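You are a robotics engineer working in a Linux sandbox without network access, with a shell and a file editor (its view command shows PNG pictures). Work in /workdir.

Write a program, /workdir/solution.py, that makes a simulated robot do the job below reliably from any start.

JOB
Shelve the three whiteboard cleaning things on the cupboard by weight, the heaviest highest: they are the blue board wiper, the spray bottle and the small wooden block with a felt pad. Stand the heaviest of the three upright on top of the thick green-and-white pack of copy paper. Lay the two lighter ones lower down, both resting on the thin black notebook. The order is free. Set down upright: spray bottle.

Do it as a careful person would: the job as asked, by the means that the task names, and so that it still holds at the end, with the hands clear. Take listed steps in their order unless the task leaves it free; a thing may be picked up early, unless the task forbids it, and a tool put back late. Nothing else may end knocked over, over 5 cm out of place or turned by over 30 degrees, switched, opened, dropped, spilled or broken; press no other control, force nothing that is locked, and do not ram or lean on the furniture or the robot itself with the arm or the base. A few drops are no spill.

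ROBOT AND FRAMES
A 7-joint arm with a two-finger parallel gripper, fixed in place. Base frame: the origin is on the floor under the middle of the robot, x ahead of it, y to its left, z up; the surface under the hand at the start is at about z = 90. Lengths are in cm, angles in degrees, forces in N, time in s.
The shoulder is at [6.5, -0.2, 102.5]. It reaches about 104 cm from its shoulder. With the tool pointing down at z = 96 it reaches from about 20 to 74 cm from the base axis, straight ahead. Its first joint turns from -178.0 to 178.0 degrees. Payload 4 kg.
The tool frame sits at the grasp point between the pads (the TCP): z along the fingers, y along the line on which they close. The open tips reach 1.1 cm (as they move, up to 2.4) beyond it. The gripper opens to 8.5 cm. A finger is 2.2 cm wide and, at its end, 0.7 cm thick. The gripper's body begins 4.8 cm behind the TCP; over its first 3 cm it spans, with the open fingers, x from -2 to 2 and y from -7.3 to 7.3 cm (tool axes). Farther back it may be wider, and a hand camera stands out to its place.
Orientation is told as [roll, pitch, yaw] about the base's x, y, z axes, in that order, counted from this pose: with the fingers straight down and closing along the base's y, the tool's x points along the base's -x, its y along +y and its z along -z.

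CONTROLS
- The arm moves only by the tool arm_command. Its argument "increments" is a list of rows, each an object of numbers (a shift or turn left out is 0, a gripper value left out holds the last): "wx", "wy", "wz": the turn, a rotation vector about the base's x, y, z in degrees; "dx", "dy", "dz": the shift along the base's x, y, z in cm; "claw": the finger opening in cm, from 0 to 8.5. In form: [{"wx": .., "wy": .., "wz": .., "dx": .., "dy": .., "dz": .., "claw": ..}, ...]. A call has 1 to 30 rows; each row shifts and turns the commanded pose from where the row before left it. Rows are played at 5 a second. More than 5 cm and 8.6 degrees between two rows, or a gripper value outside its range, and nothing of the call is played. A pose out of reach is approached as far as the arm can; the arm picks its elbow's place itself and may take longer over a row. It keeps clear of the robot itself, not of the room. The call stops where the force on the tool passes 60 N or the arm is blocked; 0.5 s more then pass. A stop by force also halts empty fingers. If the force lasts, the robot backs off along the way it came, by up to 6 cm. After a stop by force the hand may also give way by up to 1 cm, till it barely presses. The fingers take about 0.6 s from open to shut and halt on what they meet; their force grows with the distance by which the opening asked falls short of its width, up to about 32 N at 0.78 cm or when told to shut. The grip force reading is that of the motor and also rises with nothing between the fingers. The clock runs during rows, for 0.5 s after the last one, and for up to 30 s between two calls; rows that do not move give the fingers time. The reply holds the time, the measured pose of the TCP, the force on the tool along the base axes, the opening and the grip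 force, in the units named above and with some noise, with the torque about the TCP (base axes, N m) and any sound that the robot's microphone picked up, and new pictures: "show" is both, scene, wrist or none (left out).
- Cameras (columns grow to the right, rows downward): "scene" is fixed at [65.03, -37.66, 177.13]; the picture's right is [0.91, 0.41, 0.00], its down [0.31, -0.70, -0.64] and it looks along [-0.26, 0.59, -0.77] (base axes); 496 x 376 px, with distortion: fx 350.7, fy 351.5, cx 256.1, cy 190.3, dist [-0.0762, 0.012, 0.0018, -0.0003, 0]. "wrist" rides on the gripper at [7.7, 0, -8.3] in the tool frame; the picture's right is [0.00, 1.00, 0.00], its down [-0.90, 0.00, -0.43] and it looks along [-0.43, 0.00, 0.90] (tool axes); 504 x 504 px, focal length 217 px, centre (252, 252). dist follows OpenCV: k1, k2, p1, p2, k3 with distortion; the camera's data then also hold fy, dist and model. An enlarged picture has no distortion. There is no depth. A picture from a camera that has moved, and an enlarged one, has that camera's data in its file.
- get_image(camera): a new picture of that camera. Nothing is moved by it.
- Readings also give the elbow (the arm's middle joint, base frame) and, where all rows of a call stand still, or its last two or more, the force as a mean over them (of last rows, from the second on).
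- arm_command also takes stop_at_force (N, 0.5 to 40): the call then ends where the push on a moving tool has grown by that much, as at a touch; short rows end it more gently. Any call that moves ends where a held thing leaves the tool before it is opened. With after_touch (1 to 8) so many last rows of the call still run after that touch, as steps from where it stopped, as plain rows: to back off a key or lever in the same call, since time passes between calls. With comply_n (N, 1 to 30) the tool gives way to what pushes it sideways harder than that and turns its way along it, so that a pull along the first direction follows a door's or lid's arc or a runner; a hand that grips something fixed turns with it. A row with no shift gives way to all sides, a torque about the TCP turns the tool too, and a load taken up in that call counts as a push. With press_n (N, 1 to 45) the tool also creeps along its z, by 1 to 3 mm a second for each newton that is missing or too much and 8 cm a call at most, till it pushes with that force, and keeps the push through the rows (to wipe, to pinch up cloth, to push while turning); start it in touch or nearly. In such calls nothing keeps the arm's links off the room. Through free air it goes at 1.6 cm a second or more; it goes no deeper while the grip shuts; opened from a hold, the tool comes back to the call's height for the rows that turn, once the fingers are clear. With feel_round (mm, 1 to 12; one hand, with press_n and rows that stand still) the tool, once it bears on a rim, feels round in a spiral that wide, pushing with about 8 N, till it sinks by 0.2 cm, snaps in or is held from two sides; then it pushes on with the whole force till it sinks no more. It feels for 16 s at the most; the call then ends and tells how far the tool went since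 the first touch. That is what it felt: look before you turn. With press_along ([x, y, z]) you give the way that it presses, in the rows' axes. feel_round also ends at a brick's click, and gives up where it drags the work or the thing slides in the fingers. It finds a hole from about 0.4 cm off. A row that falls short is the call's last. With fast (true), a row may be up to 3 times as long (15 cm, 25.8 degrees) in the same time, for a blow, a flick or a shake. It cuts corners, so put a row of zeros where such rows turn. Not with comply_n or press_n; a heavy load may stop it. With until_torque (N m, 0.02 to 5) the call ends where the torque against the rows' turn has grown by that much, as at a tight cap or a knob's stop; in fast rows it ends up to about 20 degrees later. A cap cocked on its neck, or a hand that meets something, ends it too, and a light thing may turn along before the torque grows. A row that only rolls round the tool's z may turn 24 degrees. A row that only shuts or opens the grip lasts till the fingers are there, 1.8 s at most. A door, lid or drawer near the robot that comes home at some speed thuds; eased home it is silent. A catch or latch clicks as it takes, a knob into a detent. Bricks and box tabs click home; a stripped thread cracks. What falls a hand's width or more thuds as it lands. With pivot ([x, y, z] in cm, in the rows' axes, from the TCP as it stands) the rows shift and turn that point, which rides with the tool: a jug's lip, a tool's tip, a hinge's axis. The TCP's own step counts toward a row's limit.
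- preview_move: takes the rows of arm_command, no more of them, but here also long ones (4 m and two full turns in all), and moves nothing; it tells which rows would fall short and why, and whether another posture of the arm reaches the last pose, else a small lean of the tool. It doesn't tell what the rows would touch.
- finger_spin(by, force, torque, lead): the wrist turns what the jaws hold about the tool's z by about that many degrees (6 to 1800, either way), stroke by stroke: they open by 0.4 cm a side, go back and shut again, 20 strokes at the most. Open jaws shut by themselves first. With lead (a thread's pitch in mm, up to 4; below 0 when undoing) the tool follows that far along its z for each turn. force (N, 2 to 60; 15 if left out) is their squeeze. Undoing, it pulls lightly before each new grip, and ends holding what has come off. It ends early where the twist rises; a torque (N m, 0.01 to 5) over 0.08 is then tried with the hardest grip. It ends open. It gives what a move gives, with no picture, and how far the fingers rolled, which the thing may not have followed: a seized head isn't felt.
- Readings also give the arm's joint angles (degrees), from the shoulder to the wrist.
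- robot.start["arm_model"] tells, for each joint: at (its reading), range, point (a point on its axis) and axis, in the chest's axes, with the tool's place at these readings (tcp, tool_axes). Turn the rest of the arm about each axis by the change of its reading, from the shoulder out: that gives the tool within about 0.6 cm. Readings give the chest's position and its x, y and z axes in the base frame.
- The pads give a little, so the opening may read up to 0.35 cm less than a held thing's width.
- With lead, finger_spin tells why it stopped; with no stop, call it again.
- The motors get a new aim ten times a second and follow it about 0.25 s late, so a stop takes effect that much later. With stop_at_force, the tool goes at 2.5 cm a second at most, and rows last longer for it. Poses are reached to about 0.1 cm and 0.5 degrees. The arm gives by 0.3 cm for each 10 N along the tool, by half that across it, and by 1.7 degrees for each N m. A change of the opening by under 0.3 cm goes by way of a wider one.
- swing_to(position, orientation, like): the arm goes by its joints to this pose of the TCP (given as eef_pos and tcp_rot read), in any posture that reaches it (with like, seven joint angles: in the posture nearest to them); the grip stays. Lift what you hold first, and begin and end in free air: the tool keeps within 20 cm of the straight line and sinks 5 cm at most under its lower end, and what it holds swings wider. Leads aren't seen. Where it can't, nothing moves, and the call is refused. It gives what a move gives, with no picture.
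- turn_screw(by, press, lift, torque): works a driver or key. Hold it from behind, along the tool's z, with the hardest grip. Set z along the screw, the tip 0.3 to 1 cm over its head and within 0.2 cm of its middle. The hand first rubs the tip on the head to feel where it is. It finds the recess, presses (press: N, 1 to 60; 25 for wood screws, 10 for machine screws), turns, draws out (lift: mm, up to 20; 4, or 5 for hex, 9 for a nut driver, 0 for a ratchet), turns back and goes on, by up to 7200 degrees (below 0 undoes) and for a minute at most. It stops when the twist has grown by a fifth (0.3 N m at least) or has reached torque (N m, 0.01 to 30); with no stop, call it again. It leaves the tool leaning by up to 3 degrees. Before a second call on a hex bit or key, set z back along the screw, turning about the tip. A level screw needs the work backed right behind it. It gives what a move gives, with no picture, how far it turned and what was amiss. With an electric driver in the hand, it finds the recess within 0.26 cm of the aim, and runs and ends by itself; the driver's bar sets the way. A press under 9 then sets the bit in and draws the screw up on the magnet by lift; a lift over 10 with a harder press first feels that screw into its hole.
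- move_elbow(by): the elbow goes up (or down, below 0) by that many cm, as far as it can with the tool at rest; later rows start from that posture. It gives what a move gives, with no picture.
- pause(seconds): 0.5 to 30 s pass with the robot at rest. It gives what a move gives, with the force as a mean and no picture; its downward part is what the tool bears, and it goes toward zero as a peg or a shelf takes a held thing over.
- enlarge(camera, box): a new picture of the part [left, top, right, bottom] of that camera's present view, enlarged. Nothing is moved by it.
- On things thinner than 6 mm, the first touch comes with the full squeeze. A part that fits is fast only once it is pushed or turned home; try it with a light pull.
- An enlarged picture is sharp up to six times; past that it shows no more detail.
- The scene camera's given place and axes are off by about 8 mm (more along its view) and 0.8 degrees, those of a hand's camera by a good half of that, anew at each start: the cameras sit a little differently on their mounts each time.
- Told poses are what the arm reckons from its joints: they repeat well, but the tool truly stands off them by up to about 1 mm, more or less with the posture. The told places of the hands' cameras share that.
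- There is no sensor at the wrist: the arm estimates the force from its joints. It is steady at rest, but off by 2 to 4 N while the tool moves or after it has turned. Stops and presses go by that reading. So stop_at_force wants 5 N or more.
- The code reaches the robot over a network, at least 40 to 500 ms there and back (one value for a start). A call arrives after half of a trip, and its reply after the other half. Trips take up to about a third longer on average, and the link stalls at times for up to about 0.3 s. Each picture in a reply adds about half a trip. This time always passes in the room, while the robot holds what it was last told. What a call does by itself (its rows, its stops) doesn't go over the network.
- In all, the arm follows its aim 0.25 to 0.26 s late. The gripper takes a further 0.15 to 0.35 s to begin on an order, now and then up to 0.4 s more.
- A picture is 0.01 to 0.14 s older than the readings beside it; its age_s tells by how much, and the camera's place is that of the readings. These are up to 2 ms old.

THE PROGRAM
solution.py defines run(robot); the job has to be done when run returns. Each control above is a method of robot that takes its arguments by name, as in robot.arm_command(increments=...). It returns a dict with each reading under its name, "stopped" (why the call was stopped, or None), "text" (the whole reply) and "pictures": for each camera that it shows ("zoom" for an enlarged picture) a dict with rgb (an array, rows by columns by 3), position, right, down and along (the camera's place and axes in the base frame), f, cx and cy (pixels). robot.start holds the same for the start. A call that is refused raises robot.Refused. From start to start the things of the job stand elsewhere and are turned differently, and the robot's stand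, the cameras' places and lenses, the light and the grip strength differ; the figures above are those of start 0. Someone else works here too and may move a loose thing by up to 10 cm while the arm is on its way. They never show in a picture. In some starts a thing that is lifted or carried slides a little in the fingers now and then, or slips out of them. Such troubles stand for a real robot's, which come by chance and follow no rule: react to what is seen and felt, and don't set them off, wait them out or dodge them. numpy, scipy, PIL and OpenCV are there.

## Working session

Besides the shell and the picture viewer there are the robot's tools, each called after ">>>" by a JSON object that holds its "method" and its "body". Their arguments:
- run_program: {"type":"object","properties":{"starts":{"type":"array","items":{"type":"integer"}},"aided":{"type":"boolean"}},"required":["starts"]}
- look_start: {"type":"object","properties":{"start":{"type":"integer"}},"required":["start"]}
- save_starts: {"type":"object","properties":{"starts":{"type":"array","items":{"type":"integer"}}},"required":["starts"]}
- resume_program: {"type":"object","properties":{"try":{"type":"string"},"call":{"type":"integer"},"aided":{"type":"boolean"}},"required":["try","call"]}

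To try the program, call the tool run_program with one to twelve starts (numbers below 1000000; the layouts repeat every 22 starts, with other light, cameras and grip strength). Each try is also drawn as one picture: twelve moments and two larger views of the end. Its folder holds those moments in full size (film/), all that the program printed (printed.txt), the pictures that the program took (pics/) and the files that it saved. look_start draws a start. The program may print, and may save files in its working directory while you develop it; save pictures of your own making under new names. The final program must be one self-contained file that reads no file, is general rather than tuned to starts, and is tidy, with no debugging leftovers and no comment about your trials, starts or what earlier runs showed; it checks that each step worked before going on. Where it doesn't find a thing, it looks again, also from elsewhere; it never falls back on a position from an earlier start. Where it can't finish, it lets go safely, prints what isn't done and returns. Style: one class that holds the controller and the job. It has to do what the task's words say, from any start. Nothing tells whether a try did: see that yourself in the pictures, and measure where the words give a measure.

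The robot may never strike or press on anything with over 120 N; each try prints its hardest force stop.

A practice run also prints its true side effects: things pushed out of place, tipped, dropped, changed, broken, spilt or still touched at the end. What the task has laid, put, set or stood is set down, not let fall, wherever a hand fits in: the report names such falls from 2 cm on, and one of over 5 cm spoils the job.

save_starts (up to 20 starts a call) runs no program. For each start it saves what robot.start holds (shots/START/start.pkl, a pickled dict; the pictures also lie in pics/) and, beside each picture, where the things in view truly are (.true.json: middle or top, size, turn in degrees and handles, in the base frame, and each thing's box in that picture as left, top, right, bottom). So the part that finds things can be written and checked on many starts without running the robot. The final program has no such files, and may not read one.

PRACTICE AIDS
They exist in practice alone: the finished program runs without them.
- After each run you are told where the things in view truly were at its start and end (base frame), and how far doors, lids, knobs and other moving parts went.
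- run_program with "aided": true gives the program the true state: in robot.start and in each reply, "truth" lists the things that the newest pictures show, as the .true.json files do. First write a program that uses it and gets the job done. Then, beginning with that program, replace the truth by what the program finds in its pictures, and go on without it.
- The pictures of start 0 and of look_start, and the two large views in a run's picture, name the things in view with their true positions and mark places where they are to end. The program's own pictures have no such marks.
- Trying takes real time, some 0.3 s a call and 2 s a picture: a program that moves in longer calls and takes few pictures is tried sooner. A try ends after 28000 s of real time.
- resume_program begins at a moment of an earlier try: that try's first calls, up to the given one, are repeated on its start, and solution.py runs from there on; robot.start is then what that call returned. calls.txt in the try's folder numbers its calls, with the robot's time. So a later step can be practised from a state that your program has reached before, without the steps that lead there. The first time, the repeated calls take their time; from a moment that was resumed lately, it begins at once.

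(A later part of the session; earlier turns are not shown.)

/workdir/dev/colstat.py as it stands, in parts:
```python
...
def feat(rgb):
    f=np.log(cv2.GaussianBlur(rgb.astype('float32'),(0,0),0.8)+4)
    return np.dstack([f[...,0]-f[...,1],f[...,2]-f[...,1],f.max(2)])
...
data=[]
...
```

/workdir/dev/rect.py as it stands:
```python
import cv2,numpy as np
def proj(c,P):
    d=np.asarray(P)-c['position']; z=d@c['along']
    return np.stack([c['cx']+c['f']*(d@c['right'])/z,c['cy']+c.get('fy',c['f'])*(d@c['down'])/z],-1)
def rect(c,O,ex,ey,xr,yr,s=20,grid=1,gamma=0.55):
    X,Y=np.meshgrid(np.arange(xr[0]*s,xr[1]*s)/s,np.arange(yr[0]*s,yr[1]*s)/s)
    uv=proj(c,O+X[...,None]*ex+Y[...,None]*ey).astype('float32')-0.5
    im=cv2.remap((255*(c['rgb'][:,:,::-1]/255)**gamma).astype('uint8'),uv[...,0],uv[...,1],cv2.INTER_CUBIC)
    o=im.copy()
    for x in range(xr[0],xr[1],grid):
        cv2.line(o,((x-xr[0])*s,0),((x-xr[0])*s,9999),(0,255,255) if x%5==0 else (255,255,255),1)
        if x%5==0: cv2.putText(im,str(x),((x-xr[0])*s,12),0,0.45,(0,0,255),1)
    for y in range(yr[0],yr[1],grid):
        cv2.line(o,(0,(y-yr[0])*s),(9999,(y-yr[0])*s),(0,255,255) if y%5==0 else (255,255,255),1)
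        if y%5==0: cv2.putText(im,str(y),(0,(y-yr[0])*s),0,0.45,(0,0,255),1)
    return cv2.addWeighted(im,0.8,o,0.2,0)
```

View /workdir/my/a.png

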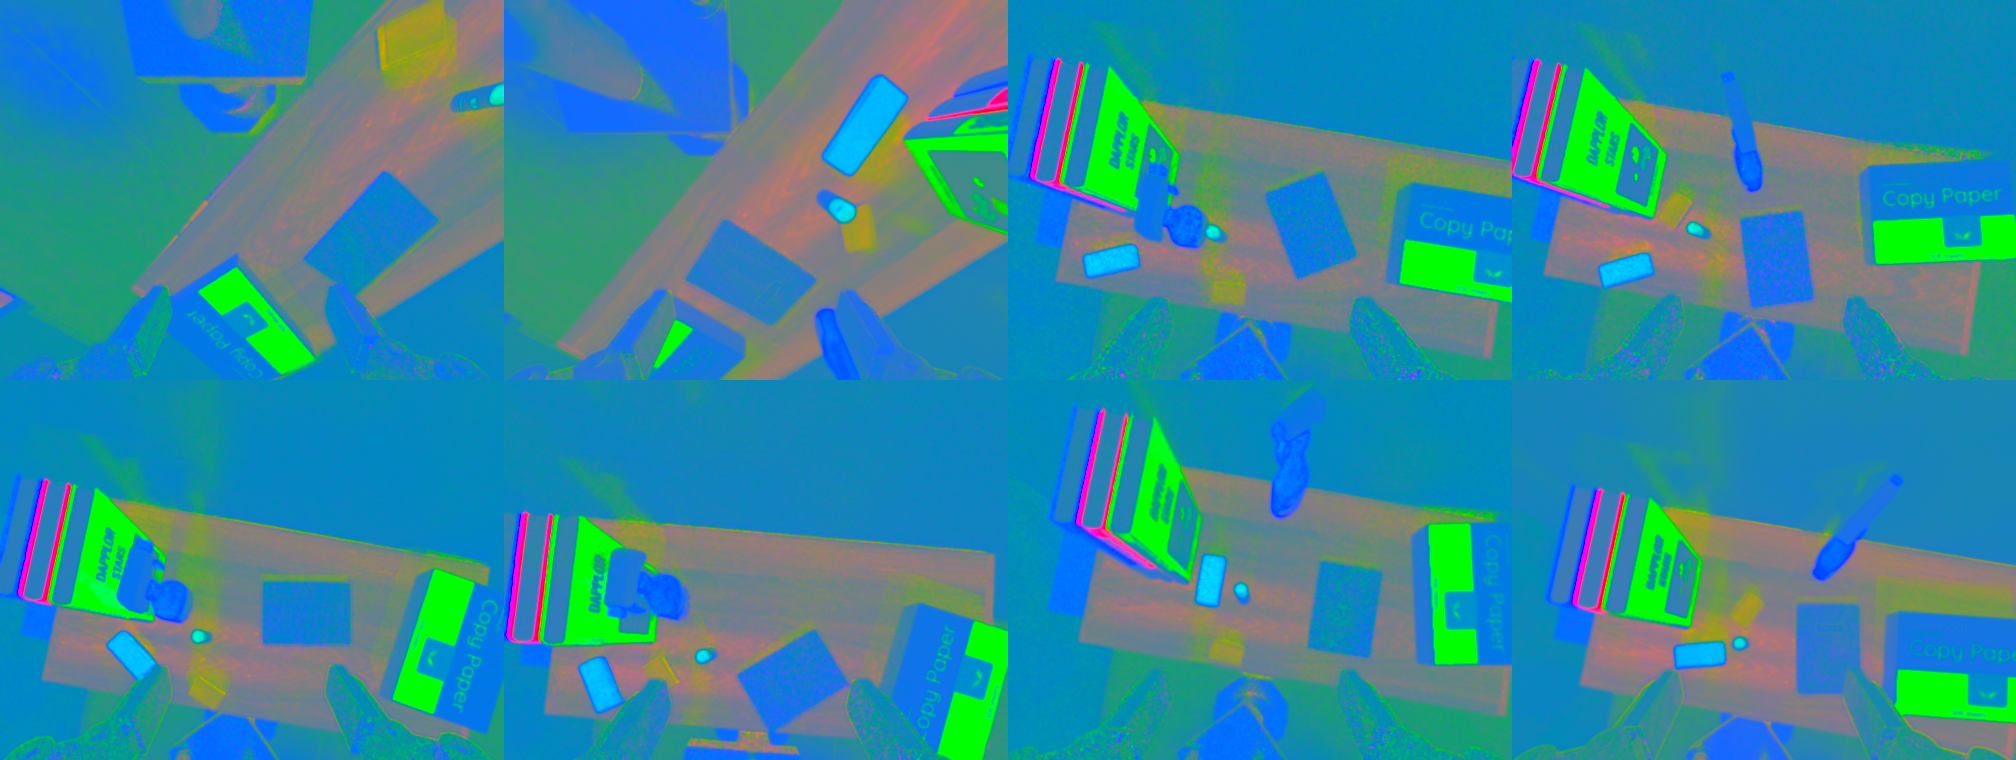

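```bash
cd /workdir; cat > dev/colstat2.py <<'EOF'
exec(open('/workdir/dev/colstat.py').read().split('rows=[]')[0])
X=[]
for s,p in data[40:]:
    F=feat(p['rgb']); m=(F[...,0]>0.12)&(F[...,0]<0.5)&(F[...,1]<-0.15); w=np.median(F[m],0); G=cv2.GaussianBlur(F-w,(0,0),1.5)
    m=cv2.erode((G[...,0]>-0.08).astype('uint8'),np.ones((7,7)))>0; X.append(G[m])
X=np.concatenate(X)
for l in np.arange(-1.2,0.4,0.1):
    m=abs(X[:,2]-l)<0.05
    if m.sum()>10: print(round(l,1),m.sum(),np.percentile(X[m,0],[2,50,98]),np.percentile(X[m,1],[5,20,50,80,98]))
ims=[]
for s,p in [data[i] for i in (0,9,40,42,44,48,50,54)]:
    F=feat(p['rgb']); w=np.median(F[(F[...,0]>0.12)&(F[...,0]<0.5)&(F[...,1]<-0.15)],0); G=(F-w)[:380]
    b=(-G[...,1]+0.14*G[...,2]-0.5*G[...,0])*(G[...,0]>-0.07)
    ims.append(np.clip(40+b*900,0,255).astype('uint8'))
cv2.imwrite('my/a.png',np.vstack([np.hstack(ims[:4]),np.hstack(ims[4:])]))
EOF
python3 dev/colstat2.py
```

```text
-1.2 638 [-0.07  0.03  0.1 ] [-0.47 -0.37 -0.07 -0.03  0.01]
-1.1 394 [-0.07  0.    0.65] [-0.46 -0.43 -0.06 -0.02  0.11]
-1.0 386 [-0.08 -0.04  0.72] [-0.45 -0.43 -0.38 -0.06  0.41]
-0.9 908 [-0.08 -0.04  0.76] [-0.45 -0.4  -0.34 -0.06  0.46]
-0.8 1519 [-0.07  0.01  0.85] [-0.46 -0.32 -0.21 -0.04  0.41]
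-0.7 3955 [-0.07  0.03  0.92] [-0.3  -0.22 -0.16 -0.1   0.3 ]
-0.6 10552 [-0.07  0.02  0.81] [-0.24 -0.17 -0.14 -0.1   0.19]
-0.5 21020 [-0.07  0.    0.76] [-0.17 -0.13 -0.11 -0.08  0.25]
-0.4 36877 [-0.06 -0.01  0.59] [-0.15 -0.12 -0.1  -0.06  0.11]
-0.3 42828 [-0.06 -0.01  0.07] [-0.14 -0.11 -0.07 -0.03  0.02]
-0.2 51573 [-0.06 -0.    0.07] [-0.12 -0.05 -0.03 -0.01  0.03]
-0.1 85646 [-0.06 -0.    0.06] [-0.05 -0.03 -0.01  0.    0.03]
0.0 169418 [-0.05  0.    0.06] [-0.03 -0.01 -0.    0.01  0.04]
0.1 190646 [-0.06 -0.01  0.05] [-0.01  0.    0.01  0.03  0.05]
0.2 94476 [-0.05 -0.02  0.05] [-0.    0.01  0.03  0.04  0.06]
0.3 19196 [-0.06 -0.03  0.05] [0.01 0.02 0.03 0.05 0.06]
```

View /workdir/my/a.png

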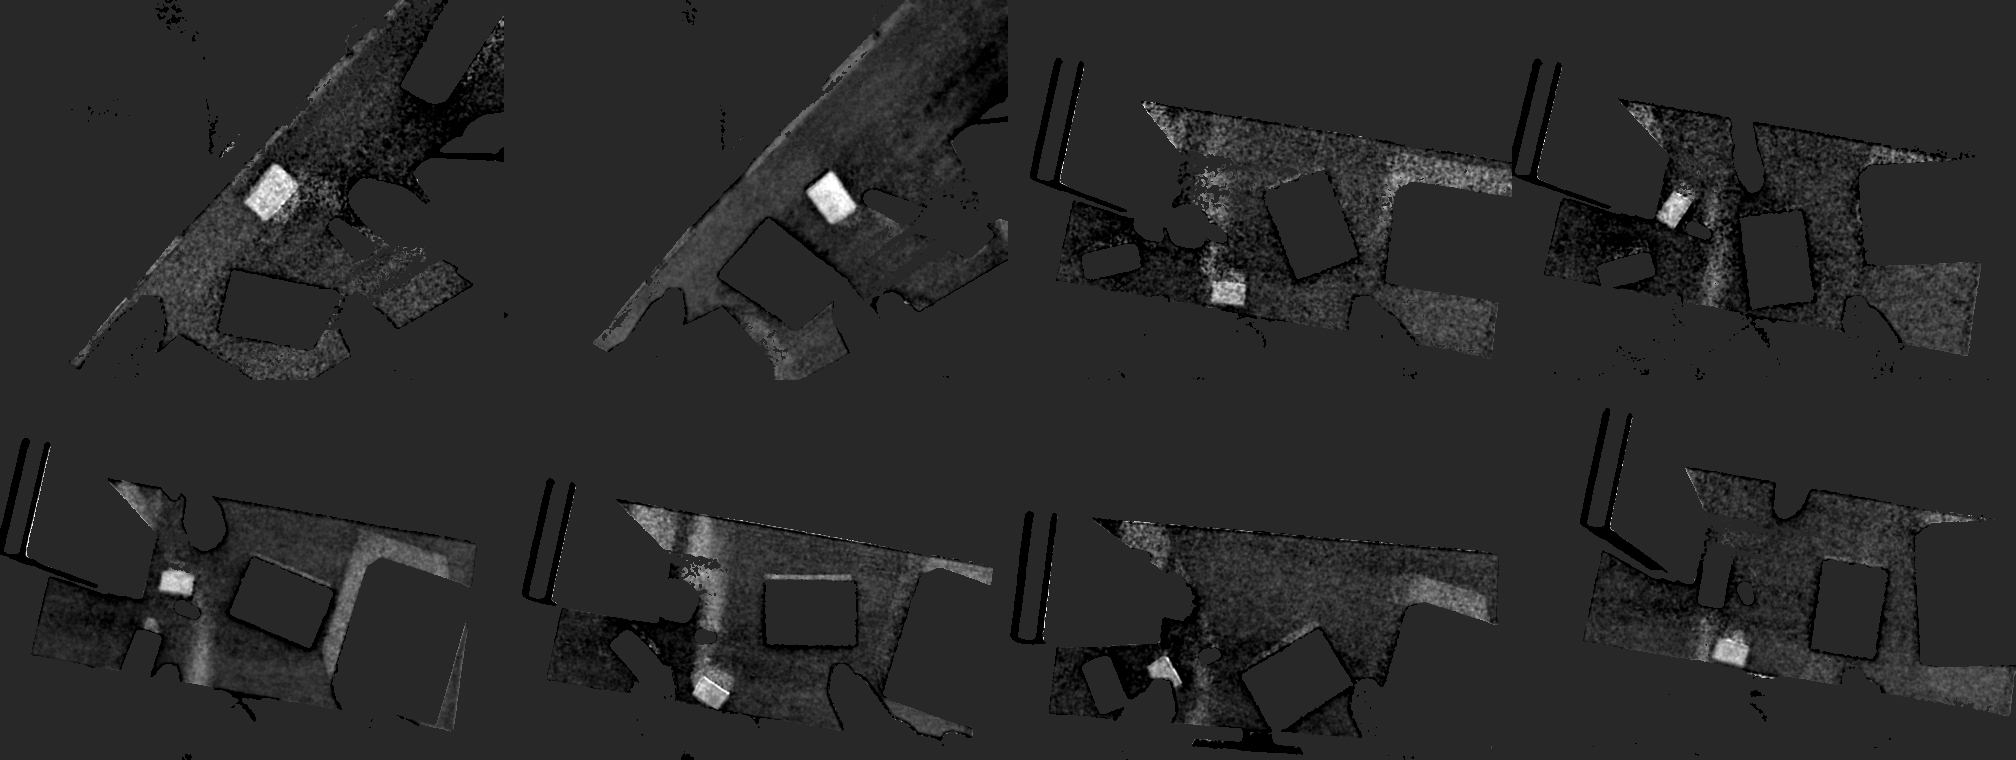

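```bash
cd /workdir; cat > dev/expo.py <<'EOF'
exec(open('/workdir/dev/colstat.py').read().split('data=[]')[0])
for f in ['003_start18','007_start0','007_start3','007_start12','007_start13','007_start8']:
    L=[p for p in pickle.load(open(f'runs/{f}/log.pkl','rb')) if p['rgb'].shape[0]==504]
    g=np.array([[x,y,90] for x in np.arange(0,80,1.) for y in np.arange(-40,80,1.)])
    V=[]
    for p in L:
        F=feat(p['rgb']); uv=proj(p,g).astype(int); ok=(uv.min(1)>0)&(uv[:,0]<503)&(uv[:,1]<290); v=np.full((len(g),3),np.nan); v[ok]=F[uv[ok,1],uv[ok,0]]
        v[~((v[:,0]>0.12)&(v[:,0]<0.4))]=np.nan; V.append(v)
    print(f,[np.nanmedian(v-V[1],0) for v in V])
ims=[]
for s,i in [(3,3),(13,3)]:
    L=pickle.load(open(f'runs/007_start{s}/log.pkl','rb')); t=[t for t in L[0]['truth'] if t['name']=='glue stick'][0]; a=np.radians(t['yaw']); n=np.array([np.cos(a),np.sin(a),0]); e=np.cross(n,[0,0,1])
    ims.append(rect(L[i],np.r_[t['centre'][:2],90],e,-n,(-40,80),(-35,25),s=8,grid=5))
cv2.imwrite('my/a.png',np.hstack(ims))
EOF
python3 dev/expo.py
```

```text
003_start18 [array([ 0.  , -0.01, -0.1 ]), array([0., 0., 0.]), array([-0.  ,  0.  ,  0.05]), array([ 0.  , -0.  , -0.04]), array([-0.  ,  0.  , -0.01])]
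007_start0 [array([ 0.  , -0.  , -0.03]), array([0., 0., 0.]), array([-0.  , -0.  , -0.01]), array([ 0.  , -0.  , -0.06]), array([-0.  ,  0.  ,  0.07])]
007_start3 [array([-0.  ,  0.01,  0.12]), array([0., 0., 0.]), array([-0.  ,  0.  ,  0.03]), array([ 0.  , -0.  , -0.02]), array([ 0.  , -0.  , -0.01])]
007_start12 [array([ 0.  ,  0.  , -0.01]), array([0., 0., 0.]), array([ 0.  ,  0.  , -0.01]), array([-0.  ,  0.01,  0.09]), array([-0.  ,  0.  ,  0.04])]
007_start13 [array([-0.  ,  0.  ,  0.08]), array([0., 0., 0.]), array([-0.  ,  0.  ,  0.06]), array([-0. ,  0. ,  0.1]), array([0.  , 0.01, 0.13])]
007_start8 [array([0.  , 0.  , 0.03]), array([0., 0., 0.]), array([-0.  , -0.  , -0.02]), array([-0.  ,  0.  ,  0.05]), array([0.  , 0.01, 0.05])]
```

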